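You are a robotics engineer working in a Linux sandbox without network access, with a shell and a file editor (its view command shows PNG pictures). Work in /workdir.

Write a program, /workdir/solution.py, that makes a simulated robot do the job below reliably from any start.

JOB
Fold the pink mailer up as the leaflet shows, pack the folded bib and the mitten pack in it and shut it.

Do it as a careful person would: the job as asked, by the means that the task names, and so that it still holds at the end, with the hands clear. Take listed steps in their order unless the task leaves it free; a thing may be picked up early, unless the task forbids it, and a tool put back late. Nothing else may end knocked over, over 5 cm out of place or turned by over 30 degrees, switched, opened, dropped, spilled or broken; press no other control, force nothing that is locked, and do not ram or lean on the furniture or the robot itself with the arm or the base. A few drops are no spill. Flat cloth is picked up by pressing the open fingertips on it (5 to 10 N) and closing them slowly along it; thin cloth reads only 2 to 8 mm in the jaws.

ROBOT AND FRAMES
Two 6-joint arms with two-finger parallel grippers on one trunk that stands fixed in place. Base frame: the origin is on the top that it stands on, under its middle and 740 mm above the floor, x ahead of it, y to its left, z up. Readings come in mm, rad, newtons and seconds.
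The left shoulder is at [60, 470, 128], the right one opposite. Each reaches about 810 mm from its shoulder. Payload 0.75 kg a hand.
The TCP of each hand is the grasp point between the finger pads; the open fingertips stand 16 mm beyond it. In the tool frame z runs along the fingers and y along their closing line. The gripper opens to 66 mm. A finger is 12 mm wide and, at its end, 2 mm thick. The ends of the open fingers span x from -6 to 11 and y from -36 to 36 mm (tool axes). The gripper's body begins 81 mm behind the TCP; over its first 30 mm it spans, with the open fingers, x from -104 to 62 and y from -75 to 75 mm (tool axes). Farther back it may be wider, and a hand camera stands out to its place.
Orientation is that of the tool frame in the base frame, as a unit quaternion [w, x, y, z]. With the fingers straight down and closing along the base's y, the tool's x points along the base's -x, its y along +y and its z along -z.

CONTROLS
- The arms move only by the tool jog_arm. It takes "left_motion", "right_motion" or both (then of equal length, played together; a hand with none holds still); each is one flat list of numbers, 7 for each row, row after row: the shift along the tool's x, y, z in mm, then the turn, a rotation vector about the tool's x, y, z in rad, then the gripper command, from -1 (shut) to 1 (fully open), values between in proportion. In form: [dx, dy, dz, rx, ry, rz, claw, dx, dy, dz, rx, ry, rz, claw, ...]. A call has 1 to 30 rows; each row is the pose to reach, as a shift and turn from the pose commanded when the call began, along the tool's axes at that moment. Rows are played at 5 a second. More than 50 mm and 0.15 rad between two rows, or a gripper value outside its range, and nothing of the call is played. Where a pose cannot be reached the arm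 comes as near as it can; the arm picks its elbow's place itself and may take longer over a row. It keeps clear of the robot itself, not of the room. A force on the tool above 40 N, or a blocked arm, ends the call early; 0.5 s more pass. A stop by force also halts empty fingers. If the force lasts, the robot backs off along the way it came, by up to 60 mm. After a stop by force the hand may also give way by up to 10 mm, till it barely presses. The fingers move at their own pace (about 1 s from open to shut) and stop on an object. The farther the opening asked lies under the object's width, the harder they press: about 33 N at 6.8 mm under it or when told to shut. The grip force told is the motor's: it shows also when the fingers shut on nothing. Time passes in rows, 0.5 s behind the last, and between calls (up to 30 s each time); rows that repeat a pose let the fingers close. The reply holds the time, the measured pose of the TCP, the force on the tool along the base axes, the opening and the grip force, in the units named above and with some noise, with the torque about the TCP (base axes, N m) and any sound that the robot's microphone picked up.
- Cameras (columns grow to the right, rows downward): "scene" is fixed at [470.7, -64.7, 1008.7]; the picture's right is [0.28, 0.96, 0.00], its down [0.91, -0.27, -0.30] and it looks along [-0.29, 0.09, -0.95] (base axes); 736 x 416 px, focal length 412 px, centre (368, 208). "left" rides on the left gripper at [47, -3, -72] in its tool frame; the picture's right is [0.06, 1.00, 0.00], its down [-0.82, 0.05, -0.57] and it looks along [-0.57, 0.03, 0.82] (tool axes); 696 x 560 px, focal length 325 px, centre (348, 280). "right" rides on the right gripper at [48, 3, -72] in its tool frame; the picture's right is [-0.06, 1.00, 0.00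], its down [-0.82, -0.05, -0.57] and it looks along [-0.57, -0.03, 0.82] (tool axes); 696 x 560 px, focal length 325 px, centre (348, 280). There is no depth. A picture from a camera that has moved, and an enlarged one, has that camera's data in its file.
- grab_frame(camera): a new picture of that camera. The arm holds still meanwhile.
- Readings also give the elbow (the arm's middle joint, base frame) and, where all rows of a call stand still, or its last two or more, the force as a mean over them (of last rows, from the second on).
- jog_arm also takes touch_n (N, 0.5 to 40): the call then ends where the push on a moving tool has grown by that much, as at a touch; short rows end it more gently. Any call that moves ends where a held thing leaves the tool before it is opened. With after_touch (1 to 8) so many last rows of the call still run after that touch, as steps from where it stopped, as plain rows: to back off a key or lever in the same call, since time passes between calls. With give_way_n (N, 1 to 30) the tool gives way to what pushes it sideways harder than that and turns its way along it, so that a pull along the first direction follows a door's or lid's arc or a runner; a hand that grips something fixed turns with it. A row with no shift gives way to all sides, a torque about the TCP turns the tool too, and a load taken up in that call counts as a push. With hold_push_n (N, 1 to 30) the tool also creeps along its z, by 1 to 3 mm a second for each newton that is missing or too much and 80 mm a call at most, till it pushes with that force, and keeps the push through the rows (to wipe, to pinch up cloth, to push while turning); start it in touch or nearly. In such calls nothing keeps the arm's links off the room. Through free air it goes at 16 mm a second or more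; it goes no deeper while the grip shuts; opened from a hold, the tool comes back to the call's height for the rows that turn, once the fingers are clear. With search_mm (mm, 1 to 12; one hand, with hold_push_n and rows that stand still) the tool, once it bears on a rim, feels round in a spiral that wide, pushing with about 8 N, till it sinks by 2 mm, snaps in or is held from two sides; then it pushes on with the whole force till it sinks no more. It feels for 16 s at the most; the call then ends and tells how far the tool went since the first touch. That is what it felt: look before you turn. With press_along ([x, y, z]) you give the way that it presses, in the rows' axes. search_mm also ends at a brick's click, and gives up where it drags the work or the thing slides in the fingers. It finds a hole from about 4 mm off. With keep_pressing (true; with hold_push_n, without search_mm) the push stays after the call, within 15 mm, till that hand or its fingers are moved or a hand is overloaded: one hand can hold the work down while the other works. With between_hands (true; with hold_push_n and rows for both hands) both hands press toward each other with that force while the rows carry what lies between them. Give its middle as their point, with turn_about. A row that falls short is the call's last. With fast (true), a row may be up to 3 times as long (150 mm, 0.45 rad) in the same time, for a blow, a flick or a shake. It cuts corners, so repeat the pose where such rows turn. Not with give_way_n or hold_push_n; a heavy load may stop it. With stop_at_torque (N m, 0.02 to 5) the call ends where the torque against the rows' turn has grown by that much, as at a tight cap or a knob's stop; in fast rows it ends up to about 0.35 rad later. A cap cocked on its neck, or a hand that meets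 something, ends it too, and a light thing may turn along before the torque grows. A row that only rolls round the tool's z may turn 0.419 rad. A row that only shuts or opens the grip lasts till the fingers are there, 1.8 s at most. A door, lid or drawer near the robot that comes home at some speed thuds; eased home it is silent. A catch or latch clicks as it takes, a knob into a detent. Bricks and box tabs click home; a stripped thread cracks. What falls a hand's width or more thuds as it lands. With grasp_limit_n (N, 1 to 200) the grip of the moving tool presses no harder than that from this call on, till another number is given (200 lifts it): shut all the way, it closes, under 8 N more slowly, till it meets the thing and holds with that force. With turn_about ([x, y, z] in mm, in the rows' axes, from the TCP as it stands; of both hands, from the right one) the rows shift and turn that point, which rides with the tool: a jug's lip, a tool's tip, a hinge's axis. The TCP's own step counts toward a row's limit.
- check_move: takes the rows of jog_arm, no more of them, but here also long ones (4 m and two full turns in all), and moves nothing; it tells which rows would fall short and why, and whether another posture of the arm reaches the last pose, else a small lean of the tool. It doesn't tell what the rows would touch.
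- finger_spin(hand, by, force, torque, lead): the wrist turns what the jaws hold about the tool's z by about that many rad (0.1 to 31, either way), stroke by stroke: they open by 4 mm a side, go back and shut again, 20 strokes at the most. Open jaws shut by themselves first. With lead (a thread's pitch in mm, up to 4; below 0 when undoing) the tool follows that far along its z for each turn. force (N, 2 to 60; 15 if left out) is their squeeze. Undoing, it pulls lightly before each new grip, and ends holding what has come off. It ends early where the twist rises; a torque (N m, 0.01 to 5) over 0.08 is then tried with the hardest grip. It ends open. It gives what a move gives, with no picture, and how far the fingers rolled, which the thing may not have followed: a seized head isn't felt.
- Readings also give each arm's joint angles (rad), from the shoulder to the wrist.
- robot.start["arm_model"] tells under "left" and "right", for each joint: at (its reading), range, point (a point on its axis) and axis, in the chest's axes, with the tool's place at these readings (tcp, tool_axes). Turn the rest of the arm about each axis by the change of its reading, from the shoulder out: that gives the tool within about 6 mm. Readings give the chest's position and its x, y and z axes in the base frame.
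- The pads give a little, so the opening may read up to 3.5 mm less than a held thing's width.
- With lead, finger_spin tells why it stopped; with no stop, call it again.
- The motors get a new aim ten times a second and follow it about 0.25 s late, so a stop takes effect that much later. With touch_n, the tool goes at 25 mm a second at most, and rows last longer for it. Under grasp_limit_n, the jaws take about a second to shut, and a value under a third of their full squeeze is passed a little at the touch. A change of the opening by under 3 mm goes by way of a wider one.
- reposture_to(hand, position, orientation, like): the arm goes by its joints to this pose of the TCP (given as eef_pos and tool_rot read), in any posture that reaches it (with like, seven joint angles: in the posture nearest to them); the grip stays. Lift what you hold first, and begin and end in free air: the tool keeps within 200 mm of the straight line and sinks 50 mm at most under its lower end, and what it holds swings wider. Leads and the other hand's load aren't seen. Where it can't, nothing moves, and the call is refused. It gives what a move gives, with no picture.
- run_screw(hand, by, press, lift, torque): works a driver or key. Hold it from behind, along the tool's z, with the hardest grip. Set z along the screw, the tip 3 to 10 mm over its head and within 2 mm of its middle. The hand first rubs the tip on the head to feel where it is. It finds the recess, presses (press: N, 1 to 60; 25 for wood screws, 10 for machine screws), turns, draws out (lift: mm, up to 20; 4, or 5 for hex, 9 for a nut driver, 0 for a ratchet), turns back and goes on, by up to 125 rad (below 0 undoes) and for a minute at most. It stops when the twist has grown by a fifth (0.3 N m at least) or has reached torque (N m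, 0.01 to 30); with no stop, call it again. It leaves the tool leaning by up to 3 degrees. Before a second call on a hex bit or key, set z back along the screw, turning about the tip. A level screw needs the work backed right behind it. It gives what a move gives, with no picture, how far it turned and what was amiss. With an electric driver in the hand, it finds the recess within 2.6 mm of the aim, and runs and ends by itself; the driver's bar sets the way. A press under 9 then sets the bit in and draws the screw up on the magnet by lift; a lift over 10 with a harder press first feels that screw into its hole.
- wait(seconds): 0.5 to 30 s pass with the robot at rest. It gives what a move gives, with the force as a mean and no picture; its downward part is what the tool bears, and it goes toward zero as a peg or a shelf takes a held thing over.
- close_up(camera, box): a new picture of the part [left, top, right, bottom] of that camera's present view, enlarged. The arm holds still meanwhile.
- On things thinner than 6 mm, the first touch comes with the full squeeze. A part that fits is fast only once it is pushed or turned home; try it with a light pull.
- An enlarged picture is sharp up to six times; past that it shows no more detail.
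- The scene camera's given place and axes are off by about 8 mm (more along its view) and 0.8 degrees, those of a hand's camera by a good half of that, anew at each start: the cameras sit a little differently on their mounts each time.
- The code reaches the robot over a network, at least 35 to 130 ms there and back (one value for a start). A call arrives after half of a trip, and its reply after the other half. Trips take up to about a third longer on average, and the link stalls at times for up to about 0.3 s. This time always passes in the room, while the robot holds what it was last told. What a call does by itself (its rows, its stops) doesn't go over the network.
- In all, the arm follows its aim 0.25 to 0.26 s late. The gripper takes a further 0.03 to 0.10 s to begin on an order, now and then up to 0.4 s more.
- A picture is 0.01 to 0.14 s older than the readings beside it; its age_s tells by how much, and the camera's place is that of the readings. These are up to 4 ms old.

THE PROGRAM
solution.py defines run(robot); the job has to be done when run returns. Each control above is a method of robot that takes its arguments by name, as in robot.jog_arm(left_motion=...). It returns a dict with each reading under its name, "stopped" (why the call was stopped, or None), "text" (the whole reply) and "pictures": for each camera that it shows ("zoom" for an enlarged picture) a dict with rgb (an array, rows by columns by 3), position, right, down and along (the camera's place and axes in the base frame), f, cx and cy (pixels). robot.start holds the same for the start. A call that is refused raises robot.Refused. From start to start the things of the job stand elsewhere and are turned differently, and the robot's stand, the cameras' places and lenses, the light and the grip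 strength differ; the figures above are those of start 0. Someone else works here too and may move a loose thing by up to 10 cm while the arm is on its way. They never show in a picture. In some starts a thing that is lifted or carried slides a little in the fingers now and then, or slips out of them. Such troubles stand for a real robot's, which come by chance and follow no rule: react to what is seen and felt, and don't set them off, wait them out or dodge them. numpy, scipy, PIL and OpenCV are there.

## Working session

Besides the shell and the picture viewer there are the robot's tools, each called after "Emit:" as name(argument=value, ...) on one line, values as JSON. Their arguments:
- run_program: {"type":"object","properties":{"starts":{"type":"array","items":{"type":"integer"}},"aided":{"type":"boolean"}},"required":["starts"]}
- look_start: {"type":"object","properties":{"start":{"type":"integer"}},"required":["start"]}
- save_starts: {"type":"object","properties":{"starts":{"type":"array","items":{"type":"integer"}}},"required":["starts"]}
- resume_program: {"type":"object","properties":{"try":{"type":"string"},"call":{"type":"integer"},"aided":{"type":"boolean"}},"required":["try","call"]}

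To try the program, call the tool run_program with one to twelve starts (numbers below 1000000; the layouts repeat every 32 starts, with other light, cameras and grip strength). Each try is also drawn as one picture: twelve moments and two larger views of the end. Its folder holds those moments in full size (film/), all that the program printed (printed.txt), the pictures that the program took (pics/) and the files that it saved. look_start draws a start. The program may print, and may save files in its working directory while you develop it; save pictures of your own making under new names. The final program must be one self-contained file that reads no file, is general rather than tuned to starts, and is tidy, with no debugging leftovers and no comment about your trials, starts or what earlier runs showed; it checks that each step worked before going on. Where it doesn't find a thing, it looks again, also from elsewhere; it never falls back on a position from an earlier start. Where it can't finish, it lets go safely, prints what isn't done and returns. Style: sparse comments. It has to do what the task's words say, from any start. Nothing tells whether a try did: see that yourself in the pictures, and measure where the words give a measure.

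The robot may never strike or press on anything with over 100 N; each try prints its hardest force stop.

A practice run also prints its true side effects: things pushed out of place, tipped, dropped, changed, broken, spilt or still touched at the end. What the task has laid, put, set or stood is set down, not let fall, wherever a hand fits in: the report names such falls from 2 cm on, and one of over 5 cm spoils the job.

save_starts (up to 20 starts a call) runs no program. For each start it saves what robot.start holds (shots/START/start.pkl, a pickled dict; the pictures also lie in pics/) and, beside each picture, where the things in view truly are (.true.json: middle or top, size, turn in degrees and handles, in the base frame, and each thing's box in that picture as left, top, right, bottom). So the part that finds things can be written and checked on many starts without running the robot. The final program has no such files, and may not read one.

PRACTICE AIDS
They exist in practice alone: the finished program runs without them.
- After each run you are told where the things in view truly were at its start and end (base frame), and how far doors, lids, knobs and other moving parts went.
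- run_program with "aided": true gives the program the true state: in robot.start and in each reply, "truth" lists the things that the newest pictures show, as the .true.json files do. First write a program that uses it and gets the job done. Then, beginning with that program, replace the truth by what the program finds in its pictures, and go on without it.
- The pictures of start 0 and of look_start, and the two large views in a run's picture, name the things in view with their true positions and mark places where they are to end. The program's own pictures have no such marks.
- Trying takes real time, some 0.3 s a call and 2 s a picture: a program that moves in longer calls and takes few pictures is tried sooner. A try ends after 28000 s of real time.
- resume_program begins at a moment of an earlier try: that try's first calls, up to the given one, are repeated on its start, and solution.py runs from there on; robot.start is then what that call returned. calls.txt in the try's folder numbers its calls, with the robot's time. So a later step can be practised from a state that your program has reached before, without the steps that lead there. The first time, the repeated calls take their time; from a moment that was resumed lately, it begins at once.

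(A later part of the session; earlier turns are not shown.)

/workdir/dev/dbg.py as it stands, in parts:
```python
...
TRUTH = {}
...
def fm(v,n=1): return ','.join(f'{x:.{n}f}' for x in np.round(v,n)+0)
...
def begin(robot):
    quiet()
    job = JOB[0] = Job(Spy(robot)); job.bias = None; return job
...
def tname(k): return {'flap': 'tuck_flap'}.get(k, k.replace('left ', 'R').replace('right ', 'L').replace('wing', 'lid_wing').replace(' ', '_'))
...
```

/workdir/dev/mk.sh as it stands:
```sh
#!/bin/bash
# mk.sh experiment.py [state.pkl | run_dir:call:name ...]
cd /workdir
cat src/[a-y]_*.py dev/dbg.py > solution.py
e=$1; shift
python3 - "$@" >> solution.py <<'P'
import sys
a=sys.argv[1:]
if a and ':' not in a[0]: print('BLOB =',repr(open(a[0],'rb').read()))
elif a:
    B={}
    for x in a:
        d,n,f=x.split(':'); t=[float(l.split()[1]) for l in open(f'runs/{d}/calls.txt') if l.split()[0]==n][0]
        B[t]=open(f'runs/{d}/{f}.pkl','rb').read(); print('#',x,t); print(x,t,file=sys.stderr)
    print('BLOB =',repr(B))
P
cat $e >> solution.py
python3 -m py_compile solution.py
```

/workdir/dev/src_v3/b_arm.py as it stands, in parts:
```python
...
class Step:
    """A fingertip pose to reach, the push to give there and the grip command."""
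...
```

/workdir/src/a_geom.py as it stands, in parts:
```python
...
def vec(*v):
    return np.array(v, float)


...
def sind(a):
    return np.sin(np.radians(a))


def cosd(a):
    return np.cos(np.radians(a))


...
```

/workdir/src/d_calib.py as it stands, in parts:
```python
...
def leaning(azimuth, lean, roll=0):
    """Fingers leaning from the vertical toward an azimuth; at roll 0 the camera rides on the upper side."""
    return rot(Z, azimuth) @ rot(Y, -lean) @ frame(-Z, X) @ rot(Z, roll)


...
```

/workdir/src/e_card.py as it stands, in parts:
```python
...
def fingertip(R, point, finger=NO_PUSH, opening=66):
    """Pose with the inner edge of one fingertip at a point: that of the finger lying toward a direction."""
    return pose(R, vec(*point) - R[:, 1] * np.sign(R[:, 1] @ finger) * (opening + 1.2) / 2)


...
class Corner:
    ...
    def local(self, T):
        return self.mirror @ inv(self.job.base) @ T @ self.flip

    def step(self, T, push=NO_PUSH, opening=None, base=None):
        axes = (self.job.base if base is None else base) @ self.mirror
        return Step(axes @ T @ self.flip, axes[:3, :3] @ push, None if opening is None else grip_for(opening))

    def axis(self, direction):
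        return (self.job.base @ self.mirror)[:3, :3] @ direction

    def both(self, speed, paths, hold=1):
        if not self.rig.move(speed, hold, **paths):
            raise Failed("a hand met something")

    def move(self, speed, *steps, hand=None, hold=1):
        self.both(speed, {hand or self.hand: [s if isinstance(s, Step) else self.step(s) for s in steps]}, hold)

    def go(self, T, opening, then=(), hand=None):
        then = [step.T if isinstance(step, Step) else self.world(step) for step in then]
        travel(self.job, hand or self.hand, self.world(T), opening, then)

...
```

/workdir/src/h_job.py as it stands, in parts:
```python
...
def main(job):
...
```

```bash
cd /workdir && cat src/a_geom.py src/e_look.py && cat runs/062_start64/log.txt && cat dev/pr.sh dev/lg.sh
```

```text
import re
from collections import defaultdict
from contextlib import suppress
from functools import partial

import cv2
import numpy as np
from scipy.optimize import least_squares
from scipy.spatial import cKDTree
from scipy.spatial.transform import Rotation

X, Y, Z = np.eye(3)
HANDS = ("left", "right")
SIDE = {"left": 1, "right": -1}


class Failed(Exception):
    pass


class Blocked(Failed):
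    pass


def vec(*v):
    return np.array(v, float)


def unit(v):
    v = np.asarray(v, float)
    return v / np.linalg.norm(v)


def expm(w):
    return cv2.Rodrigues(np.asarray(w, float).reshape(3, 1))[0]


def logm(R):
    w = 0.5 * vec(R[2, 1] - R[1, 2], R[0, 2] - R[2, 0], R[1, 0] - R[0, 1])
    s, c = np.linalg.norm(w), (np.trace(R) - 1) / 2
    if c < -0.9:
        return Rotation.from_matrix(R).as_rotvec()
    return w * (np.arctan2(s, c) / s) if s > 1e-9 else w


def rot(axis, degrees):
    return expm(unit(axis) * np.radians(degrees))


def sind(a):
    return np.sin(np.radians(a))


def cosd(a):
    return np.cos(np.radians(a))


def pose(R=np.eye(3), p=(0, 0, 0)):
    T = np.eye(4)
    T[:3, :3], T[:3, 3] = R, p
    return T


def inv(T):
    return pose(T[:3, :3].T, -T[:3, :3].T @ T[:3, 3])


def apply(T, P):
    return np.asarray(P, float) @ T[:3, :3].T + T[:3, 3]


def twist(x):
    """Pose from a shift (mm) and a turn (degrees)."""
    return pose(expm(np.radians(x[3:6])), x[:3])


def flat(x, y, yaw):
    return pose(rot(Z, yaw), (x, y, 0))


def back(distance):
    return pose(p=(0, 0, -distance))


def yaw_of(T):
    return np.degrees(np.arctan2(T[1, 0], T[0, 0]))


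def frame(z, x):
    z, x = unit(z), np.asarray(x, float)
    x = unit(x - z * (x @ z))
    return np.c_[x, np.cross(z, x), z]


def orthonormal(M):
    u, _, v = np.linalg.svd(M)
    return u @ v


def blend(A, B, t):
    R = A[:3, :3] @ expm(t * logm(A[:3, :3].T @ B[:3, :3]))
    return pose(R, A[:3, 3] + t * (B[:3, 3] - A[:3, 3]))


def apart(A, B):
    return np.linalg.norm(A[:3, 3] - B[:3, 3]), np.linalg.norm(logm(A[:3, :3].T @ B[:3, :3]))


# ---------------------------------------------------------------- seeing the mailer

CREASES = [name for name in panels(defaultdict(float)) if name != "base"]
LAYERS = {name: vec(*[[(x, y, HINGE + z, 1) for x, y in outline] for z in (-SKIN, 0, SKIN)])
          for name, (_, outline) in panels(defaultdict(float)).items()}
MIDDLES = {name: layers[1].mean(0) for name, layers in LAYERS.items()}
STATE = ["x", "y", "yaw"] + CREASES
STEPS = vec(4, 4, 2, *[4 if name in ("back", "lid") else 8 for name in CREASES])
LEAST = vec(*[-2 if name.split()[-1] in ("front", "back", "outer", "top", "inner") else -np.inf for name in STATE])
# The creases of each part, and the angles to try them from.
PARTS = {"front": (["front"], [0, 20, 40, 60, 84]), "back": (["back"], [0, 20, 40, 60, 86]),
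         "flap": (["flap"], [0, 30, 58]),
         "lid": (["lid", "flap"], [(0, 58), (20, 62), (35, 68), (50, 68), (62, 68), (62, 110), (75, 103), (80, 50), (90, 90)]),
         **{f"{hand} {part}": ([f"{hand} {part}"], [-10, 15, 40, 65, 92])
            for hand in HANDS for part in ("front ear", "back ear", "wing")},
         **{f"{hand} side": ([f"{hand} {part}" for part in ("outer", "top", "inner")],
                             [(0, 0, 0), (0, 0, 25), (20, 0, 0), (45, 0, 0), (48, 45, 10), (48, 54, 40), (48, 46, 64), (90, 86, 94)])
            for hand in HANDS}}


def climb(score, x, steps, rounds):
    """Raise a score by trying ever smaller steps."""
    x, best = np.array(x, float), score(x)
    for scale in 0.5 ** np.arange(rounds):
        for _ in range(8):
            before = best
            for step in steps * scale:
                for trial in (x + step, x - step):
                    value = score(trial)
                    if value > best:
                        x, best = trial, value
                        break
            if best < before + 0.05:
                break
    return x, best


class Evidence:
    """What a picture tells, pixel by pixel, for the card's faces and for its dashed cut edges."""

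    def __init__(self, picture, camera, middle, grain):
        per_mm = picture["f"] / apply(inv(camera), middle)[2]
        scale = 1 / (per_mm * grain)
        lens = vec((picture["f"], 0, picture["cx"] - 0.5 / scale), (0, picture["f"], picture["cy"] - 0.5 / scale), (0, 0, 1 / scale))
        self.eye, self.projection, self.area = camera[:3, 3], lens @ inv(camera)[:3], grain ** 2 / 100

        rgb = cv2.GaussianBlur(picture["rgb"].astype("f4"), (0, 0), 0.8)
        pink = np.clip((magenta(rgb) / (rgb.sum(2) + 40) - 0.035) / 0.04, 0, 1)
        light = np.percentile(rgb[..., 0][pink > 0.5], 90) if pink.max() > 0.5 else 200
        ground = ((rgb[..., 0] - rgb[..., 2]) / (rgb.sum(2) + 40) > 0.11) | (rgb[..., 1] > 0.55 * light)
        grey, window = picture["rgb"][..., 1].astype("f4"), np.ones((max(3, int(4 * per_mm) | 1),) * 2)
        spots = [cv2.blur(cv2.morphologyEx(grey, kind, window), window.shape) for kind in (cv2.MORPH_TOPHAT, cv2.MORPH_BLACKHAT)]
        dashed = np.clip((np.minimum(*spots) / light - 0.025) / 0.06, 0, 1) * cv2.dilate(pink, window, iterations=2)
        face = (pink - (1 - pink) * ground) * (1 - dashed)
        self.face, dashed = (cv2.resize(v.astype("f4"), None, fx=scale, fy=scale, interpolation=cv2.INTER_AREA) for v in (face, dashed))
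        self.edge = 3 * cv2.GaussianBlur(dashed, (0, 0), 1.0)

    def outlines(self, x):
        """Each panel's distance, and the pixels of its far face, its middle and its near face."""
        base = flat(*x[:3])
        for name, (T, _) in panels(dict(zip(CREASES, x[3:]))).items():
            T = base @ T
            uv, way = LAYERS[name] @ (self.projection @ T).T, self.eye - T[:3] @ MIDDLES[name]
            yield way @ way, (uv[..., :2] / uv[..., 2:])[::1 if way @ T[:3, 2] > 0 else -1]

    def draw(self, x):
        """The mailer's faces as 1 and its cut edges as 2."""
        canvas = np.zeros(self.face.shape, "u1")
        for _, layers in sorted(self.outlines(x), key=lambda part: -part[0]):
            for value, polygon in zip((2, 2, 1), (layers * 8 + 0.5).astype("i4")):
                cv2.fillPoly(canvas, [polygon], value, shift=3)
        return canvas

    def score(self, x, edges=1):
        """The area in square centimetres that bears out such a mailer, less that which speaks against it."""
        canvas = self.draw(x)
        return self.area * (cv2.copyTo(self.face, canvas).sum() + edges * cv2.copyTo(self.edge, canvas & 2).sum())

    def agreement(self, x):
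        """Pink under the mailer, against that with the pink beside it and the ground at its rim."""
        covered, window = np.minimum(self.draw(x), 1), np.ones((25, 25))
        pink, rim = self.face > 0.5, covered > cv2.erode(covered, window)
        return (pink * covered).sum() / ((pink * cv2.dilate(covered, window)).sum() + (rim & (self.face < -0.5)).sum() + 1)

    def steps(self, x, free):
        """Changes of each free number alone, and with the creases making up for it in the picture."""
        def corners(x):
            return np.concatenate([layers[1] for _, layers in self.outlines(x)]).ravel()

        plain, coupled = np.diag(STEPS)[free], []
        J = vec(*[corners(x + step) - corners(x) for step in plain]).T
        for i in range(len(free)):
            rest = [k for k in range(3, len(free)) if k != i]
            made_up = np.linalg.solve(J[:, rest].T @ J[:, rest] + 6 * np.eye(len(rest)), J[:, rest].T @ J[:, i])
            if np.linalg.norm(made_up) > 0.2:
                coupled.append(plain[i] - made_up @ plain[rest])
        return vec(*plain, *coupled)


def fit_mailer(picture, camera, expected, doubts, held):
    """Pose and crease angles as listed in STATE, and the share of the seen area that bears them out."""
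    coarse, fine = (Evidence(picture, camera, (*expected[:2], 30), grain) for grain in (2.0, 1.0))
    loose = {name for part in doubts for name in PARTS[part][0]}
    angles = dict(zip(STATE, expected))
    loose.update(end for end in ENDS.values() if angles[end] > 20 and angles["left outer" if end == "front" else "lid"] < 20)
    free = [i for i, name in enumerate(STATE) if i < 3 or name in loose]

    def judged(evidence, edges=1):
        def score(x):
            off = ((x - expected) / STEPS) ** 2
            return evidence.score(x, edges) - 0.6 * np.log1p(off / 1.7).sum() - 0.5 * held * off[:3].sum() - 99 * (x < LEAST).any()
        return score

    shifts = np.zeros((5, len(STATE)))
    shifts[:, :3] = vec((20, 0, 0), (0, 20, 0), (0, 0, 8), (14, 0, 6), (14, 0, -6)) @ rot(Z, expected[2]).T
    x, _ = climb(judged(coarse, 0), expected, shifts, 5)
    x, best = climb(judged(coarse), x, coarse.steps(x, free), 2)
    for part in doubts:
        own = [STATE.index(name) for name in PARTS[part][0]]
        for guess in PARTS[part][1]:
            trial = x.copy()
            trial[own] = guess
            if abs(trial - x).max() > 12 and judged(coarse)(trial) > best - 25:
                x, best = max((x, best), climb(judged(coarse), trial, np.diag(STEPS)[own + [0, 1, 2]], 2), key=lambda fit: fit[1])
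    x, _ = climb(judged(fine), x, fine.steps(x, free), 4)
    return x, fine.agreement(x)


def look(job, *doubts, hand=None):
    """Bring up to date the mailer's pose and the angles of the given parts; tells how far it has moved."""
    before, held = job.base, any(arm.push.any() for arm in job.rig.arms.values())
    expected = np.r_[before[:2, 3], yaw_of(before), [job.angles[name] for name in CREASES]]
    for margin in (30, 60, 60, 160):
        x, agreement = fit_mailer(*(job.view(hand) if hand else job.close_view(margin)), expected, doubts, held or bool(hand))
        settled = (abs(x - expected)[:3] < (8, 8, 4)).all() and (held or agreement > 0.9)
        expected[:3], job.base = x[:3], before if hand else flat(*x[:3])
        if settled:
            break
    job.angles.update(zip(CREASES, x[3:])); looked(job, before, expected, doubts, agreement)
    return apart(before, job.base)[0]
== find the mailer (1) call 0 t=0
#40 calibrated 8.0,8.0,3.4 | fol:203,-349,9,58,t0 mit:119,347,9,-138,t0 B220,46,2 34°
#41 scene 8.5,0.2,0.0 | 
#44 look x1 208,48,34 ag0.99  | 
== move the packs aside (1) call 44 t=108
#51 seen bib r -234,-318,86 e 0,0,1 P 0,0,0 F2/5 195.2,-345.8,59.5 | 
#53 seen bib r -230,-319,36 e 0,0,0 P 0,0,0 F2/2 195.6,-345.0,58.5 | 
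#55 gripped r -230,-319,6 e 0,1,1 P 0,0,0 F3/8 w51 | fol:201,-348,9,58,t0
#57 aside r -261,-427,11 e 0,1,1 P 0,0,0 F1/2 w51 | fol:233,-450,12,-1,t1
#64 drawn l 105,256,68 e 0,1,1 P 0,0,0 F4/2 | fol:232,-450,9,-1,t0 mit:164,315,9,-138,t0
#67 seen mitten pack l 106,262,87 e 0,0,0 P 0,0,0 F3/2 152.0,316.8,41.5 | 
#69 seen mitten pack l 104,254,36 e 1,0,0 P 0,0,0 F3/2 152.5,316.0,42.0 | 
#71 gripped l 104,253,6 e 1,1,0 P 0,0,0 F5/1 w49 | mit:164,316,9,-138,t0
#73 aside l 244,323,11 e -1,1,0 P 0,0,0 F3/2 w49 | mit:240,450,12,0,t0
#77 look x1 208,48,34 ag0.99  | mit:240,450,9,0,t0
== raise the front wall (1) call 77 t=172
#82 look x1 209,48,34 ag0.99  | 
#85 edge l 78,103,13 e 1,-2,-1 P 0,-12,-4 F16/28 132.9,0.1 | B220,45,2
#86 pry l 78,101,12 e 1,-1,0 P 0,-13,-3 F26/28 132.4,0.0 | 
#88 pried l 78,90,42 e 1,-8,2 P 0,-10,-8 F4/27 | B220,44,2 Rfront_ear=1
#92 look x1 209,46,34 ag0.99  !lfe18/1 | 
   STOP stopped in row 3 (left hand): the force on the tool passed its limit at 40 N (the readings are from after the stop); the commanded pose is now the mea
raise the front wall: a hand met something
#103 withdrawn l 85,154,63 e 1,3,-1 P 0,0,0 F4/1 w48 | B225,37,2
#106 withdrawn r 78,-51,65 e -2,2,-5 P 0,0,0 F4/3 w30 | B226,31,2 33°
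#113 look x2 215,33,33 ag0.98 front=-2 !lfe18/1 | 
== raise the front wall (2) call 113 t=245
#118 look x1 214,32,33 ag0.99  !lfe18/1 | 
#121 edge l 78,103,13 e 1,-2,-1 P 0,-12,-4 F16/25 133.5,0.3 | 
#122 pry l 78,102,12 e 1,-1,0 P 0,-13,-3 F22/27 132.6,0.1 | B227,30,2
#124 pried l 78,90,42 e 1,-9,2 P 0,-10,-8 F4/27 | Rfront_ear=1
#128 look x1 215,31,33 ag0.99  !lfe18/1 | 
raise the front wall: the left hand missed the card
#140 withdrawn l 107,137,58 e 0,-2,0 P 0,0,0 F5/27 w30 | 
#143 withdrawn r 77,-45,64 e -1,-1,0 P 0,0,0 F5/4 w30 | B228,24,2 32°
#148 look x1 217,26,32 ag0.98 front=-1 !lfe18/1 | 
== raise the front wall (3) call 148 t=329
#153 look x1 217,26,32 ag0.99  !lfe18/1 | 
#156 edge l 78,103,13 e 1,-2,-2 P 0,-12,-4 F20/27 133.1,0.0 | 
#157 pry l 78,102,11 e 1,0,0 P 0,-13,-3 F27/29 132.7,0.0 | B228,23,2
#159 pried l 78,91,42 e -1,-8,2 P 0,-10,-8 F2/29 | B229,22,2 Rfront_ear=3
#163 look x1 217,24,32 ag0.99  !lfe18/3 | 
raise the front wall: the finger did not get under the ear
#173 withdrawn l 80,158,61 e 1,-1,-1 P 0,0,0 F5/28 w48 | B230,19,2 Rfront_ear=2
#176 withdrawn r 78,-48,65 e -1,0,-1 P 0,0,0 F3/4 w30 | B233,15,2 31°
#181 look x1 221,17,31 ag0.98 front=-2 !lfe18/2 | 
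== raise the front wall (4) call 181 t=407
#186 look x1 221,17,31 ag0.99  !lfe18/2 | 
#189 edge l 78,103,13 e 2,-1,-2 P 0,-12,-4 F20/26 133.6,-0.2 | B233,14,2 Rfront_ear=1
#190 pry l 78,102,11 e 2,-1,0 P 0,-13,-3 F28/29 132.2,0.1 | B233,13,2
#192 pried l 78,90,42 e 0,-7,1 P 0,-10,-8 F4/28 | Rfront_ear=48
#196 look x1 222,16,31 ag0.99  | Rfront_ear=24
#205 pinched l 87,99,14 e -2,0,1 P 0,0,0 F8/27 w2 | Rfront_ear=40
cd /workdir; for d in runs/$1_*; do grep -h -A2 " edge " $d/log.txt 2>/dev/null | grep -v TXT | sed -E 's/(fol|mit):[^ ]* ?//g; s/P [-0-9,]* //; s/[LR]outer=[-0-9]* ?//g; s/(edge|pry) . [-0-9,]* e [-0-9,]*//; s/pried . [-0-9,]*//' | grep -v '^--' | paste - - - | sed -E "s/#[0-9]+ //g; s/^/$(basename $d | sed 's/.*_start//') /" | cut -c1-190; done
#!/bin/bash
# lg.sh run [from] [to]
sed -n "/${2:-^}/,/${3:-ZZZZ}/p" /workdir/runs/$1/log.txt | sed -E 's/(fol|mit):[^ ]* ?//g' | cut -c1-170 | grep -v "relook\|clamped\|look | $"
```

```bash
cd /workdir && bash dev/pr.sh 062; bash dev/pr.sh 061; bash dev/pr.sh 060; cat src/e_card.py
```

```text
15  F21/27 133.7,0.4 | 	 F26/28 132.8,0.4 | B173,67,2	 e 0,2,-3 F18/28 | Rfront_ear=34
64  F16/28 132.9,0.1 | B220,45,2	 F26/28 132.4,0.0 | 	 e 1,-8,2 F4/27 | B220,44,2 Rfront_ear=1
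64  F16/25 133.5,0.3 | 	 F22/27 132.6,0.1 | B227,30,2	 e 1,-9,2 F4/27 | Rfront_ear=1
64  F20/27 133.1,0.0 | 	 F27/29 132.7,0.0 | B228,23,2	 e -1,-8,2 F2/29 | B229,22,2 Rfront_ear=3
64  F20/26 133.6,-0.2 | B233,14,2 Rfront_ear=1	 F28/29 132.2,0.1 | B233,13,2	 e 0,-7,1 F4/28 | Rfront_ear=48
66  F19/27 133.8,-0.2 | B265,44,2	 F24/28 133.4,0.0 | B266,44,2	 e 0,2,-3 F17/28 | B266,43,2 Rfront_ear=34
91  F25/19 134.7,-0.7 | 	 F28/24 133.0,-0.2 | B215,-48,2	 e -2,-1,-2 F27/17 | B215,-47,2 Lfront_ear=35


# ---------------------------------------------------------------- the mailer

HINGE, SKIN = 1.3, 1.2  # height of the creases' axes and half the card's thickness


def both_sides(half):
    return half + [(x, -y) for x, y in half[::-1]]


PACKS = {"bib": vec(100, 52, 18), "mitten pack": vec(85, 50, 18)}
ENDS = {1: "front", -1: "back"}
BASE = both_sides([(-54, 88.3), (54, 88.3)])
WALL = both_sides([(54, 85), (117, 85)])
EAR = [(57.7, 85), (57.7, 131), (61.6, 135), (99.2, 135), (113.5, 110), (115, 85)]
OUTER = [(-55.5, 88.3), (-55.5, 151.2), (55.5, 151.2), (55.5, 88.3)]
TOP = [(-51, 151.2), (-51, 158.1), (51, 158.1), (51, 151.2)]
INNER = [(-51, 158.1), (-48.3, 219.7), (48.3, 219.7), (51, 158.1)]
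LID = both_sides([(116.7, 77), (222.5, 77)])
WING = [(120, 77.2), (125, 95), (140.4, 113.8), (164.8, 131.5), (197, 131.7), (216.5, 77.2)]
FLAP = both_sides([(222.5, 73), (262, 72), (276, 63), (279.7, 52)])


def crease_x(x, angle):
    c, s = cosd(angle), sind(angle)
    return vec((c, 0, -s, x - c * x + s * HINGE), (0, 1, 0, 0), (s, 0, c, HINGE - s * x - c * HINGE), (0, 0, 0, 1))


def crease_y(y, angle):
    c, s = cosd(angle), sind(angle)
    return vec((1, 0, 0, 0), (0, c, -s, y - c * y + s * HINGE), (0, s, c, HINGE - s * y - c * HINGE), (0, 0, 0, 1))


def wall(angle):
    return crease_x(54, angle)


def ear(wall_angle, angle):
    return wall(wall_angle) @ crease_y(84.9, angle)


def mirror(end, side):
    return np.diag([end, side, 1, 1.0])


def panels(angles):
    """Pose and outline of every panel in the mailer's axes, each named as its crease is."""
    lid = mirror(-1, 1) @ wall(angles["back"]) @ crease_x(116.7, angles["lid"])
    found = {"base": (np.eye(4), BASE), "lid": (lid, LID), "flap": (lid @ crease_x(222.5, angles["flap"]), FLAP)}
    for end, name in ENDS.items():
        found[name] = mirror(end, 1) @ wall(angles[name]), WALL
    for hand, side in SIDE.items():
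        for end, name in ENDS.items():
            found[f"{hand} {name} ear"] = mirror(end, side) @ ear(angles[name], angles[f"{hand} {name} ear"]), EAR
        found[f"{hand} wing"] = lid @ mirror(1, side) @ crease_y(77.2, angles[f"{hand} wing"]), WING
        T = mirror(1, side)
        for name, outline in (("outer", OUTER), ("top", TOP), ("inner", INNER)):
            T = T @ crease_y(outline[0][1], angles[f"{hand} {name}"])
            found[f"{hand} {name}"] = T, outline
    return found


def inside(outline, points):
    corners = np.array(outline, "f4")
    return np.array([cv2.pointPolygonTest(corners, (float(x), float(y)), False) >= 0 for x, y in points[:, :2]])


def fingertip(R, point, finger=NO_PUSH, opening=66):
    """Pose with the inner edge of one fingertip at a point: that of the finger lying toward a direction."""
    return pose(R, vec(*point) - R[:, 1] * np.sign(R[:, 1] @ finger) * (opening + 1.2) / 2)


def hull(near, far, step=12):
    """Points on a tapering block between two rectangles (x0, x1, y0, y1, z)."""
    sizes = np.maximum(abs(np.diff(near))[:3], abs(np.diff(far))[:3])[::2]
    u, v, w = np.meshgrid(*[np.linspace(0, 1, int(size / step) + 2) for size in (*sizes, near[4] - far[4])])
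    u, v, w = (t[(u % 1 == 0) | (v % 1 == 0) | (w % 1 == 0)] for t in (u, v, w))
    x0, x1, y0, y1, z = np.outer(near, 1 - w) + np.outer(far, w)
    return np.c_[x0 + u * (x1 - x0), y0 + v * (y1 - y0), z]


JAW = np.r_[hull((-5.5, 5.5, 0, 2, 0), (-34.5, 25.5, 5, 30, -70)), hull((-34, 26, 5, 30, -77), (-33, 28, 0, 36, -98))]
BODY = np.concatenate([hull((*box, front), (*box, back)) for *box, front, back in (
    (-31, 26, -75, 75, -98, -128), (27, 60, -22, 22, -82, -128), (-107, -30, -30, 30, -117, -159),
    (-41, 36, -38, 38, -128, -232))])


def hand_points(T, opening):
    jaw = JAW + (0, opening / 2, 0)
    return apply(T, np.r_[jaw, jaw * (1, -1, 1), BODY])


def park(job, *hands):
    for hand in sorted(hands, key=lambda hand: job.rig[hand].aim[4] < 0):
        arm = job.rig[hand]
        if abs(arm.aim - parked(arm)).max() > 0.02:
            travel(job, hand, arm.tip_at(parked(arm)), 66)


def card_points(job):
    clouds = []
    for T, outline in panels(job.angles).values():
        (x0, y0), (x1, y1) = np.min(outline, 0), np.max(outline, 0)
        points = hull((x0, x1, y0, y1, HINGE), (x0, x1, y0, y1, HINGE), 7)
        clouds.append(apply(job.base @ T, points[inside(outline, points)]))
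    return np.concatenate(clouds)


def things_points(job):
    clouds = [card_points(job)]
    for name, T in job.packs.items():
        x, y, z = PACKS[name] / 2
        clouds.append(apply(T, hull((-x, x, -y, y, 2 * z), (-x, x, -y, y, 2 * z))))
    return np.concatenate(clouds)


def fixture_gap(P):
    """Distance of points from the robot's post and the feet of its arms."""
    gaps = [np.maximum(np.hypot(P[:, 0] - x, abs(P[:, 1]) - y) - radius, P[:, 2] - top) for x, y, radius, top in (
        (0, 0, 22, 2000), (0, 0, 50, 105), (60, 470, 104, 18), (60, 470, 62, 190))]
    return np.min(gaps)


def travel(job, hand, T, opening, then=(), wide=False):
    """Take a hand to a pose through free air, round the things, the robot's post and the other hand."""
    arm, other = job.rig[hand], job.rig[HANDS[hand == "left"]]
    if opening < arm.opening - 8:
        job.rig.grip(hand, opening)
    obstacles = cKDTree(np.r_[things_points(job), hand_points(other.tip, other.opening)])

    def clearance(q, sink=0):
        P = np.concatenate([hand_points(arm.tip_at(q), w) for w in {round(arm.opening), opening}]) - sink * Z
        return min(obstacles.query(P, distance_upper_bound=25)[0].min(), fixture_gap(P), P[:, 2].min() - 2, 22)

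    def along(a, b):
        count = int(abs(b - a) @ (0.5, 0.5, 0.5, 0.2, 0.25, 0.1) * 60) + 2
        sinks = (0, min(50, 12 * abs(b - a).max() ** 2)) if a[4] * b[4] < 0.05 else (0,)  # the hand may sink while its wrist turns over
        return [min(clearance(a + (b - a) * t, sink) for sink in sinks) for t in np.linspace(0, 1, count)]

    def aside(q, out, up):
        q, miss = arm.solve(pose(p=(0, out * arm.side, up)) @ arm.tip_at(q), q)
        return [q] if miss < 1 else []

    def detours():
        if not wide:
            yield []
        for shift in ((0, 50), (60, 50), (0, 120), (90, 110), (0, 220), (160, 170))[5 * wide:]:
            first, last = aside(start, *shift), aside(goal, *shift)
            yield from (first, last, first + last)[2 * wide:]

    start, goal = arm.aim, arm.posture(T, then)
    enough, least = np.clip(min(clearance(start), clearance(goal)) - 2, 7, 14), np.inf
    for detour in detours():
        way = [start, *detour, goal]
        gaps = np.concatenate(list(map(along, way, way[1:])))
        crowding = (np.maximum(enough - gaps, 0) ** 3).sum()
        if crowding < 0.8 * least:
            least, best = crowding, way; TIGHT = np.r_[gaps.min(), enough, len(way)]
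        if least == 0:
            break
    if TIGHT[0] < 6: note(job.rig, "TIGHT", hand, TIGHT)
    try:
        for q in best[1:]:
            job.rig.swing({hand: q}, {hand: grip_for(opening)})
    except (job.robot.Refused, Blocked):
        if wide:
            raise Failed(f"the {hand} arm finds no way")
        travel(job, hand, T, opening, then, wide=True)


CLAMP, MID_CLAMP = pose(leaning(90, 25), (54, -30, 32)), pose(leaning(90, 20), (54, 12, 34))
CLAMP_PUSH = -7 * Z


class Corner:
    """The mailer's axes mirrored so that the chosen end lies at +x and the chosen hand's side at +y."""

    def __init__(self, job, hand, end=1):
        self.job, self.rig, self.hand, self.end = job, job.rig, hand, end
        self.other = HANDS[hand == "left"]
        self.mirror, self.flip = mirror(end, SIDE[hand]), mirror(1, end * SIDE[hand])

    def world(self, T):
        return self.job.base @ self.mirror @ T @ self.flip

    def local(self, T):
        return self.mirror @ inv(self.job.base) @ T @ self.flip

    def step(self, T, push=NO_PUSH, opening=None, base=None):
        axes = (self.job.base if base is None else base) @ self.mirror
        return Step(axes @ T @ self.flip, axes[:3, :3] @ push, None if opening is None else grip_for(opening))

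    def axis(self, direction):
        return (self.job.base @ self.mirror)[:3, :3] @ direction

    def both(self, speed, paths, hold=1):
        if not self.rig.move(speed, hold, **paths):
            raise Failed("a hand met something")

    def move(self, speed, *steps, hand=None, hold=1):
        self.both(speed, {hand or self.hand: [s if isinstance(s, Step) else self.step(s) for s in steps]}, hold)

    def go(self, T, opening, then=(), hand=None):
        then = [step.T if isinstance(step, Step) else self.world(step) for step in then]
        travel(self.job, hand or self.hand, self.world(T), opening, then)

    @property
    def seat(self):
        return self.local(self.rig[self.other].target)

    def pinch(self, hand):
        if not 1 < self.rig.grip(hand, 0) < 4.5:
            raise Failed(f"the {hand} hand missed the card")

    def hold(self, R, x, y, force):
        """The other hand presses the card onto the table."""
        T = pose(R, (x, y, 3.5))
        self.go(T @ back(25), 0, [T], hand=self.other)
        self.move(110, T @ back(14), hand=self.other)
        self.move(40, T, self.step(T, -force * Z), hand=self.other)

    def let_go(self):
        self.move(110, self.seat, self.seat @ back(25), hand=self.other)

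    def above(self, seat):
        """Clear of the front wall, and of the tuck flap once that hangs over the tray."""
        T = seat @ back(50)
        return pose(rot(Y, 14 * (self.job.angles["flap"] > 20)) @ T[:3, :3], T[:3, 3])

    def clamp(self, stand, seat=CLAMP):
        """The other hand grips the front wall, draws the mailer to a place and presses it onto the table."""
        self.go(self.above(seat), 44, [seat], hand=self.other)
        self.move(80, seat, hand=self.other)
        self.pinch(self.other); note(self.rig, "clamped", self.other)
        self.job.base, self.job.angles["front"] = stand, 90
        self.move(60, seat, self.step(seat, CLAMP_PUSH), hand=self.other)

    def unclamp(self):
        self.move(60, self.seat, hand=self.other)
        self.rig.grip(self.other, 40)
        self.move(110, self.above(self.seat), hand=self.other)
        self.job.angles["front"] = 89 if self.job.angles["left outer"] > 78 else 85
```

```bash
cd /workdir && cat src/g_pack.py
```

```text
# ---------------------------------------------------------------- the packs

def pack_colour(picture, camera, name):
    """Per pixel, about 1 for the pack's colour and 0 for wood; and where the view is free."""
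    rgb = cv2.GaussianBlur(picture["rgb"].astype("f4"), (0, 0), 0.7) + 8
    a, b = np.log(rgb[..., 0] / rgb[..., 1]), np.log(rgb[..., 2] / rgb[..., 1])
    ground = on_plane(picture, camera, np.argwhere(np.ones_like(a))[:, ::-1], 0).reshape(rgb.shape)
    wood = (abs(ground[..., 0] - 150) < 150) & (abs(ground[..., 1]) < 520) & (b < -0.12) & (a > 0.05)
    a0, b0, light = [np.median(v[wood]) for v in (a, b, rgb.max(2))] if wood.sum() > 500 else (0.24, -0.34, 120)
    colour = (a0 + b0 - a - b) / 0.75 if name == "bib" else (b - a) / 0.7 + 0.15 * (a0 - b0) / 0.7
    return np.clip(colour / (a0 - b0), 0, 1).astype("f4"), (rgb.max(2) > 0.5 * light) | (colour > 0.5 * (a0 - b0))


def find_pack(picture, camera, name, near=(160, 0), reach=600, floor=0):
    """Pose of a pack that lies flat, or None."""
    colour, free = pack_colour(picture, camera, name)
    length, width, height = PACKS[name] / 2
    offsets = np.arange(-reach - 70, reach + 70, 3.0)
    grid = np.dstack(np.meshgrid(near[0] + offsets, near[1] + offsets, floor + 1.6 * height, indexing="ij"))
    uv = pixels(picture, apply(inv(camera), grid))
    seen = (uv > 0).all(2) & (uv < colour.shape[::-1]).all(2) & (abs(grid[..., 0] - 160) < 360)
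    plan = (sample((colour - 0.4) * free, uv) * seen).astype("f4")
    best = (-np.inf,)
    for yaw in range(0, 180, 6):
        u, v = abs(np.mgrid[-23:24, -23:24].transpose(1, 2, 0) * 3 @ rot(Z, yaw)[:2, :2]).transpose(2, 0, 1)
        ends, ring = (u > 17) & (u < length) & (v < width), (u < length + 12) & (v < width + 12)
        template = (ends / ends.sum() - (ring & ~ends) / (ring & ~ends).sum()).astype("f4")
        _, value, _, (j, i) = cv2.minMaxLoc(cv2.matchTemplate(plan, template, cv2.TM_CCORR))
        best = max(best, (value, *grid[i + 23, j + 23, :2], yaw))

    def masked(x, margin=0):
        canvas = np.zeros(colour.shape, "u1")
        for end in (1, -1):
            block = [(u * end, v, floor + w) for u in (0.34 * length - margin, length + margin)
                     for v in (-width - margin, width + margin) for w in (0, 2 * height)]
            corners = pixels(picture, apply(inv(camera) @ flat(*x), block)) - 0.5
            cv2.fillConvexPoly(canvas, cv2.convexHull(np.round(corners * 8).astype("i4")), 1, shift=3)
        return (canvas > 0) & free

    if best[0] < 0.35 or not masked(best[1:], -4).any():
        return None
    level = np.median(colour[masked(best[1:], -4)])
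    x, _ = climb(lambda x: (np.minimum(colour[masked(x)], level) - 0.55 * level).sum(), best[1:], np.diag((3, 3, 4)), 5)
    return pose(p=(0, 0, floor)) @ flat(*x)


def search(job, name):
    """Look for a pack on the table, moving the arms out of the way till it shows."""
    first = HANDS[int(job.packs[name][1, 3] < 0 if name in job.packs else name == "bib")]
    job.packs.pop(name, None)
    for hand in (first, HANDS[first == "left"]):
        for x, y, roll in ((290, 400, 0), (330, 520, 180), (300, 330, 180), (220, 180, 0)):
            travel(job, hand, pose(DOWN @ rot(Z, roll * 0.85 * SIDE[hand]), (x, y * SIDE[hand], 230)), 66)
            for camera in ("scene", hand):
                pack = find_pack(*job.view(camera), name)
                if pack is not None:
                    job.packs[name] = pack
                    return
        park(job, hand)
    raise Failed(f"the {name} was not found")


def choose_grasp(rig, hand, pack, shifts):
    """Pose of the hand in the pack's axes, clear of the robot and as plain as that allows; or None."""
    outward, options = unit(np.r_[pack[:2, 3] - rig[hand].points[0][:2], 0]), []
    for shift in shifts:
        for lean in (0, 15, -15, 25, -25):
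            for turn in (0, 180):
                grasp = pose(rot(Z, turn) @ rot(Y, lean) @ DOWN, (shift, 0, 6.5 + abs(lean) / 14))
                gap = min(fixture_gap(hand_points(pack @ grasp @ back(up), 66)) for up in (0, 80))
                if gap > 6:
                    options.append((min(gap, 14) - abs(lean) / 10 - abs(shift) / 7 - (pack @ grasp)[:3, 0] @ outward, grasp))
    for _, grasp in sorted(options, key=lambda option: -option[0]):
        nearer = pose(p=-7 * outward) @ pack @ grasp
        if rig.allows(hand, nearer @ back(85), nearer @ back(40), nearer):
            return grasp


def draw_out(job, hand, name):
    """Slide a pack that lies too near the robot to be gripped, with the shut fingertips on its top."""
    arm, pack = job.rig[hand], job.packs[name]
    outward = unit(np.r_[pack[:2, 3] - arm.points[0][:2], 0])
    way = 60 * unit(outward + X)
    for x in sorted(range(-30, 31, 15), key=abs):
        for turn in (0, 40, -40):
            R = leaning(yaw_of(frame(Z, -outward)) + turn, 25)
            T = pose(R, apply(pack, (x, 0, PACKS[name][2])) + 6 * outward)
            above, end = pose(p=60 * Z) @ T, pose(p=way) @ T
            if fixture_gap(hand_points(T, 0)) > 3 and job.rig.allows(hand, above, pose(p=-4 * outward) @ T, end):
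                travel(job, hand, above, 0, [T, end])
                job.rig.move(45, **{hand: [T, Step(T, -5 * Z), Step(end, -5 * Z), end, pose(p=50 * Z) @ end]})
                job.packs[name] = pose(p=way) @ pack; note(job.rig, "drawn", hand)
                return
    raise Failed(f"the {name} is out of reach")


def fetch(job, name, shifts=(0,)):
    """Grip a pack, looking at it again on the way down; gives the hand and its pose in the pack's axes."""
    rig = job.rig
    for _ in range(9):
        if name not in job.packs:
            search(job, name)
        pack = job.packs[name]
        hand = HANDS[int(pack[1, 3] < 0)]
        park(job, HANDS[hand == "left"])
        grasp = choose_grasp(rig, hand, pack, shifts)
        if grasp is None:
            draw_out(job, hand, name)
            continue
        travel(job, hand, pack @ grasp @ back(80), 66, [pack @ grasp])
        for up in (30, 0):
            seen = find_pack(*job.view(hand), name, pack[:2, 3], 130, pack[2, 3])
            note(rig, "seen " + name, hand, np.zeros(1) if seen is None else np.r_[seen[:2, 3], yaw_of(seen)])
            if seen is None:
                del job.packs[name]
                break
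            job.packs[name] = seen = seen @ flat(0, 0, 180 * (seen[:, 0] @ pack[:, 0] < 0))
            if np.greater(apart(seen, pack), (14, 0.25)).any():
                break
            rig.move(70, **{hand: [seen @ grasp @ back(up)]})
        else:
            rig.grip(hand, 0); note(rig, "gripped", hand)
            if holds(rig[hand], name):
                del job.packs[name]
                return hand, grasp
            rig.grip(hand, 66)
        rig.move(90, **{hand: [pack @ grasp @ back(80)]})
    raise Failed(f"the {name} could not be gripped")


def holds(arm, name):
    return -5 < arm.opening - PACKS[name][1] < 3


def skim(arm, goal):
    """Poses of a hand just over the table, round its arm's foot."""
    foot, start, turns = np.r_[arm.points[0][:2], 0], arm.target, arm.posture(goal) - arm.aim
    first, last = (complex(*(T[:2, 3] - foot[:2])) for T in (start, goal))
    way = []
    for t in np.linspace(0, 1, 13):
        radius = max(abs(first) * (1 - t) + abs(last) * t, 178 * (0 < t < 1))
        spot = radius * np.exp(1j * (np.angle(first) + t * np.angle(last / first)))
        way.append(pose(arm.tip_at(arm.aim + t * turns)[:3, :3],
                        foot + (spot.real, spot.imag, start[2, 3] * (1 - t) + goal[2, 3] * t + 10)))
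    return way


def carry(job, name, hand, speed, way):
    if not job.rig.move(speed, **{hand: way}) or not holds(job.rig[hand], name):
        raise Failed(f"the {name} slipped or met something")


def set_aside(job, name, hand, grasp):
    """Put a held pack where the folding leaves it alone, and where it is easy to grip."""
    arm = job.rig[hand]
    spot = flat(230, 452 * arm.side, 0) @ flat(0, 0, 180 * (grasp[0, 0] > 0))
    carry(job, name, hand, 90, skim(arm, spot @ grasp))
    carry(job, name, hand, 30, [pose(p=4 * Z) @ spot @ grasp]); note(job.rig, "aside", hand)
    job.rig.grip(hand, 66)
    job.rig.move(90, **{hand: [spot @ grasp @ back(70)]})
    job.packs[name] = spot


def in_tray(job, name, pack):
    length, width, _ = PACKS[name] / 2
    return (abs(apply(inv(job.base) @ pack, [(u, v, 0) for u in (length, -length) for v in (width, -width)])) < (50, 75, 99)).all()


def put_in(job, name):
    """Lay a pack into the tray, on what is there; the hand leans forward to keep off the open lid."""
    hand, grasp = fetch(job, name)
    if abs(grasp[0, 2]) > 0.3:
        set_aside(job, name, hand, grasp)
        hand, grasp = fetch(job, name)
    arm, side = job.rig[hand], SIDE[hand]
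    turn, floor = flat(0, 0, 90 * side * np.sign(grasp[0, 0])), 2.4 + sum(PACKS[other][2] for other in job.packed)
    spot = np.mean([(-10, 0), *job.packed.values()], axis=0)

    def at(x, y, z, lean=9):
        return job.base @ pose(rot(Y, lean), (x, y, z)) @ turn @ grasp

    low, now = at(*spot, floor + 6), (inv(job.base) @ arm.target)[:3, 3]
    if abs(now[1]) > 150:
        carry(job, name, hand, 110, skim(arm, at(25, 175 * side, 0, 0)))
    over = at(15, 165 * side, 78) if abs(now[1]) > 150 else pose(p=(84 - now[2]) * Z) @ arm.target
    carry(job, name, hand, 90, [over, at(8, spot[1], 78)])
    carry(job, name, hand, 60, [low])
    job.rig.grip(hand, PACKS[name][1] + 6); note(job.rig, "laid", hand)
    job.rig.move(60, **{hand: [low @ back(25)]})
    job.rig.move(90, **{hand: [Step(at(22, 0, 100), grip=1)]})
    check_packed(job, name, hand)


def check_packed(job, name, camera):
    floor = 2.4 + sum(PACKS[other][2] for other in job.packed)
    pack = find_pack(*job.view(camera), name, job.base[:2, 3], 50, floor); note(job.rig, "in tray", None, [0] if pack is None else np.r_[(inv(job.base) @ pack)[:2, 3], yaw_of(inv(job.base) @ pack)])
    if pack is not None and in_tray(job, name, pack):
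        job.packed[name] = (inv(job.base) @ pack)[:2, 3]
```

```bash
cd /workdir && cat > dev/x5.py <<'E'
class Enough(BaseException): pass
def pry(c, x, edge, length, lift):
    arm, holder = c.rig[c.hand], c.rig[c.other]
    def at(y, z): return fingertip(leaning(-90, 20, 90), (x, y, z), -Z)
    def reached(): return (c.local(arm.tip) - at(0, 0))[1:3, 3]
    def braced(step, force): return {c.hand: [step], c.other: [Step(held.T, held.push + force * c.axis(Y))]}
    def tell(tag): print(tag, fm(reached()), 'aim', fm((c.local(arm.target) - at(0, 0))[1:3, 3]), 'F', fm((c.job.base @ c.mirror)[:3, :3].T @ arm.force, 0), 'head', fm(arm.heading), 'ear', TRUTH[tname(c.hand + ' front ear')]['now'], 'w', arm.opening, fm(TRUTH['pink_mailer']['centre']))
    held = Step(holder.target, holder.push)
    c.go(at(edge + 12, 25), 66)
    c.move(40, at(edge + 8, 7), c.step(at(edge + 6, 1.5), -3 * Z)); tell('down')
    c.move(40, c.step(at(edge + 2, 1.5), vec(0, -3, -4))); tell('near')
    c.both(15, braced(c.step(at(edge, 1.5), vec(0, -12, -4)), 4)); tell('edge')
    c.move(15, c.step(at(*reached()), vec(0, -13, -3))); tell('pry')
    y, z = reached()
    def arc(a): return c.step(at(y + length * (cosd(a) - 1), z + length * sind(a)), -13 * vec(0, cosd(a), sind(a)))
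    for a in (0, 1, 2, 3, 4, 5, 6, 8, 10, 13, 16, 20, 26, 32):
        c.move(15, arc(a), hold=0); tell(f'a{a}')
    raise Enough
def run(robot):
    try: main(begin(robot))
    except Enough: pass
E
dev/mk.sh dev/x5.py
```

```text
(no output)
```

Emit:
run_program(starts=[64,66], aided=true)

```text
start 64: the program ran to its end; ended at 209 s after 101 calls; force stops 0; side effects: gift box front is still touched; picture: runs/063_start64/film.png
truly, at the start (base frame, mm): pink mailer middle [220.0, 46.0, 2.0], turned 124.0 degrees; folded bib middle [203.0, -349.0, 9.0], turned 58.0 degrees; mitten pack middle [119.0, 347.0, 9.0], turned -138.0 degrees; pink mailer left inner wall middle [325.0, -111.0, 2.0], turned to 0.0 degrees (shut 90.0, open 0.0); pink mailer left wall top middle [306.0, -83.0, 2.0], turned to 0.0 degrees (shut 90.0, open 0.0); pink mailer left outer wall middle [286.0, -54.0, 2.0], turned to -0.0 degrees (shut 90.0, open 0.0); pink mailer left front ear middle [350.0, 2.0, 2.0], turned to -0.0 degrees (shut 90.0, open 0.0); pink mailer left back ear middle [210.0, -91.0, 2.0], turned to 0.0 degrees (shut 90.0, open 0.0); pink mailer front wall middle [290.0, 93.0, 2.0], turned to 0.0 degrees (shut 90.0, open 0.0); pink mailer right front ear middle [229.0, 183.0, 2.0], turned to -0.0 degrees (shut 90.0, open 0.0); pink mailer back wall middle [148.0, -2.0, 2.0], turned to -0.0 degrees (shut 90.0, open 0.0); pink mailer left lid wing middle [135.0, -132.0, 2.0], turned to 0.0 degrees (shut 90.0, open 0.0); pink mailer lid middle [79.0, -49.0, 2.0], turned to -0.0 degrees (shut 90.0, open 0.0); pink mailer right outer wall middle [153.0, 145.0, 2.0], turned to -0.0 degrees (shut 90.0, open 0.0); pink mailer right inner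 wall middle [114.0, 203.0, 2.0], turned to 0.0 degrees (shut 90.0, open 0.0); pink mailer right back ear middle [89.0, 89.0, 2.0], turned to 0.0 degrees (shut 90.0, open 0.0)
truly, at the end (base frame, mm): pink mailer middle [221.0, 43.0, 2.0], turned 124.0 degrees; folded bib middle [233.0, -450.0, 9.0], turned -1.0 degrees; pink mailer inside top [218.0, 40.0, 3.0], turned 124.0 degrees; mitten pack middle [241.0, 451.0, 9.0], turned 0.0 degrees; pink mailer front wall middle [292.0, 90.0, 2.0], turned to 0.0 degrees (shut 90.0, open 0.0); pink mailer right front ear middle [230.0, 180.0, 2.0], turned to 0.5 degrees (shut 90.0, open 0.0); pink mailer left front ear middle [351.0, -1.0, 2.0], turned to 0.1 degrees (shut 90.0, open 0.0); pink mailer right outer wall middle [154.0, 142.0, 2.0], turned to 0.0 degrees (shut 90.0, open 0.0); pink mailer right wall top middle [135.0, 171.0, 2.0], turned to -0.0 degrees (shut 90.0, open 0.0); pink mailer left outer wall middle [288.0, -57.0, 2.0], turned to 0.0 degrees (shut 90.0, open 0.0); pink mailer right inner wall middle [116.0, 200.0, 2.0], turned to -0.0 degrees (shut 90.0, open 0.0); pink mailer left wall top middle [307.0, -86.0, 2.0], turned to -0.0 degrees (shut 90.0, open 0.0); pink mailer back wall middle [150.0, -5.0, 2.0], turned to -0.1 degrees (shut 90.0, open 0.0); pink mailer right back ear middle [90.0, 86.0, 2.0], turned to -0.0 degrees (shut 90.0, open 0.0); pink mailer left inner wall middle [326.0, -115.0, 2.0], turned to -0.0 degrees (shut 90.0, open 0.0); pink mailer left back ear middle [211.0, -95.0, 2.0], turned to 0.0 degrees (shut 90.0, open 0.0)
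truly, parts that move: pink mailer left inner wall turns from 90 (shut) to 0 (open) degrees: 0 at the start, 0 to 0 on the way, -0 at the end; pink mailer left wall top turns from 90 (shut) to 0 (open) degrees: 0 at the start, 0 to 0 on the way, -0 at the end; pink mailer left outer wall turns from 90 (shut) to 0 (open) degrees: -0 at the start, -0 to -0 on the way, 0 at the end; pink mailer left front ear turns from 90 (shut) to 0 (open) degrees: -0 at the start, -0 to 0.1 on the way, 0.1 at the end; pink mailer left back ear turns from 90 (shut) to 0 (open) degrees: 0 at the start, 0 to 0 on the way, 0 at the end; pink mailer front wall turns from 90 (shut) to 0 (open) degrees: 0 at the start, 0 to 0.1 on the way, 0 at the end; pink mailer right front ear turns from 90 (shut) to 0 (open) degrees: -0 at the start, -0 to 15.6 on the way, 0.5 at the end; pink mailer back wall turns from 90 (shut) to 0 (open) degrees: -0 at the start, -0.1 to -0 on the way, -0.1 at the end

start 66: the program ran to its end; ended at 208 s after 97 calls; force stops 0; side effects: gift box front is still touched; gift box right front ear is still touched; picture: runs/063_start66/film.png
truly, at the start (base frame, mm): pink mailer middle [265.0, 45.0, 2.0], turned 93.0 degrees; folded bib middle [202.0, -252.0, 9.0], turned 127.0 degrees; pink mailer inside top [261.0, 45.0, 3.0], turned 93.0 degrees; mitten pack middle [50.0, 242.0, 9.0], turned -55.0 degrees; pink mailer left front ear middle [355.0, -58.0, 2.0], turned to -0.0 degrees (shut 90.0, open 0.0); pink mailer left outer wall middle [272.0, -74.0, 2.0], turned to -0.0 degrees (shut 90.0, open 0.0); pink mailer left wall top middle [274.0, -109.0, 2.0], turned to 0.0 degrees (shut 90.0, open 0.0); pink mailer left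 inner wall middle [276.0, -143.0, 2.0], turned to 0.0 degrees (shut 90.0, open 0.0); pink mailer front wall middle [350.0, 50.0, 2.0], turned to 0.0 degrees (shut 90.0, open 0.0); pink mailer right front ear middle [343.0, 159.0, 2.0], turned to -0.0 degrees (shut 90.0, open 0.0); pink mailer left back ear middle [187.0, -68.0, 2.0], turned to 0.0 degrees (shut 90.0, open 0.0); pink mailer right inner wall middle [255.0, 234.0, 2.0], turned to 0.0 degrees (shut 90.0, open 0.0); pink mailer right wall top middle [257.0, 200.0, 2.0], turned to 0.0 degrees (shut 90.0, open 0.0); pink mailer back wall middle [180.0, 40.0, 2.0], turned to -0.0 degrees (shut 90.0, open 0.0); pink mailer right outer wall middle [258.0, 165.0, 2.0], turned to -0.0 degrees (shut 90.0, open 0.0); pink mailer left lid wing middle [102.0, -64.0, 2.0], turned to 0.0 degrees (shut 90.0, open 0.0)
truly, at the end (base frame, mm): pink mailer middle [266.0, 44.0, 2.0], turned 93.0 degrees; folded bib middle [228.0, -448.0, 9.0], turned 0.0 degrees; pink mailer inside top [262.0, 44.0, 3.0], turned 93.0 degrees; mitten pack middle [229.0, 458.0, 9.0], turned 1.0 degrees; pink mailer right front ear middle [345.0, 155.0, 12.0], turned to 24.8 degrees (shut 90.0, open 0.0); pink mailer front wall middle [351.0, 49.0, 2.0], turned to 0.1 degrees (shut 90.0, open 0.0); pink mailer left front ear middle [355.0, -60.0, 2.0], turned to 0.0 degrees (shut 90.0, open 0.0); pink mailer right outer wall middle [260.0, 164.0, 2.0], turned to 0.0 degrees (shut 90.0, open 0.0); pink mailer right wall top middle [258.0, 199.0, 2.0], turned to -0.0 degrees (shut 90.0, open 0.0); pink mailer left outer wall middle [272.0, -75.0, 2.0], turned to 0.0 degrees (shut 90.0, open 0.0); pink mailer right inner wall middle [257.0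, 233.0, 2.0], turned to -0.0 degrees (shut 90.0, open 0.0); pink mailer left wall top middle [274.0, -110.0, 2.0], turned to -0.0 degrees (shut 90.0, open 0.0); pink mailer back wall middle [181.0, 40.0, 2.0], turned to -0.1 degrees (shut 90.0, open 0.0); pink mailer right back ear middle [177.0, 149.0, 2.0], turned to -0.0 degrees (shut 90.0, open 0.0); pink mailer left inner wall middle [275.0, -145.0, 2.0], turned to -0.0 degrees (shut 90.0, open 0.0); pink mailer left back ear middle [187.0, -68.0, 2.0], turned to 0.0 degrees (shut 90.0, open 0.0)
truly, parts that move: pink mailer left front ear turns from 90 (shut) to 0 (open) degrees: -0 at the start, -0 to -0 on the way, 0 at the end; pink mailer left outer wall turns from 90 (shut) to 0 (open) degrees: -0 at the start, -0 to -0 on the way, 0 at the end; pink mailer left wall top turns from 90 (shut) to 0 (open) degrees: 0 at the start, 0 to 0 on the way, -0 at the end; pink mailer left inner wall turns from 90 (shut) to 0 (open) degrees: 0 at the start, 0 to 0 on the way, -0 at the end; pink mailer front wall turns from 90 (shut) to 0 (open) degrees: 0 at the start, 0 to 0.1 on the way, 0.1 at the end; pink mailer right front ear turns from 90 (shut) to 0 (open) degrees: -0 at the start, -0 to 24.8 on the way, 24.8 at the end; pink mailer left back ear turns from 90 (shut) to 0 (open) degrees: 0 at the start, 0 to 0 on the way, 0 at the end; pink mailer right inner wall turns from 90 (shut) to 0 (open) degrees: 0 at the start, 0 to 0 on the way, -0 at the end
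```

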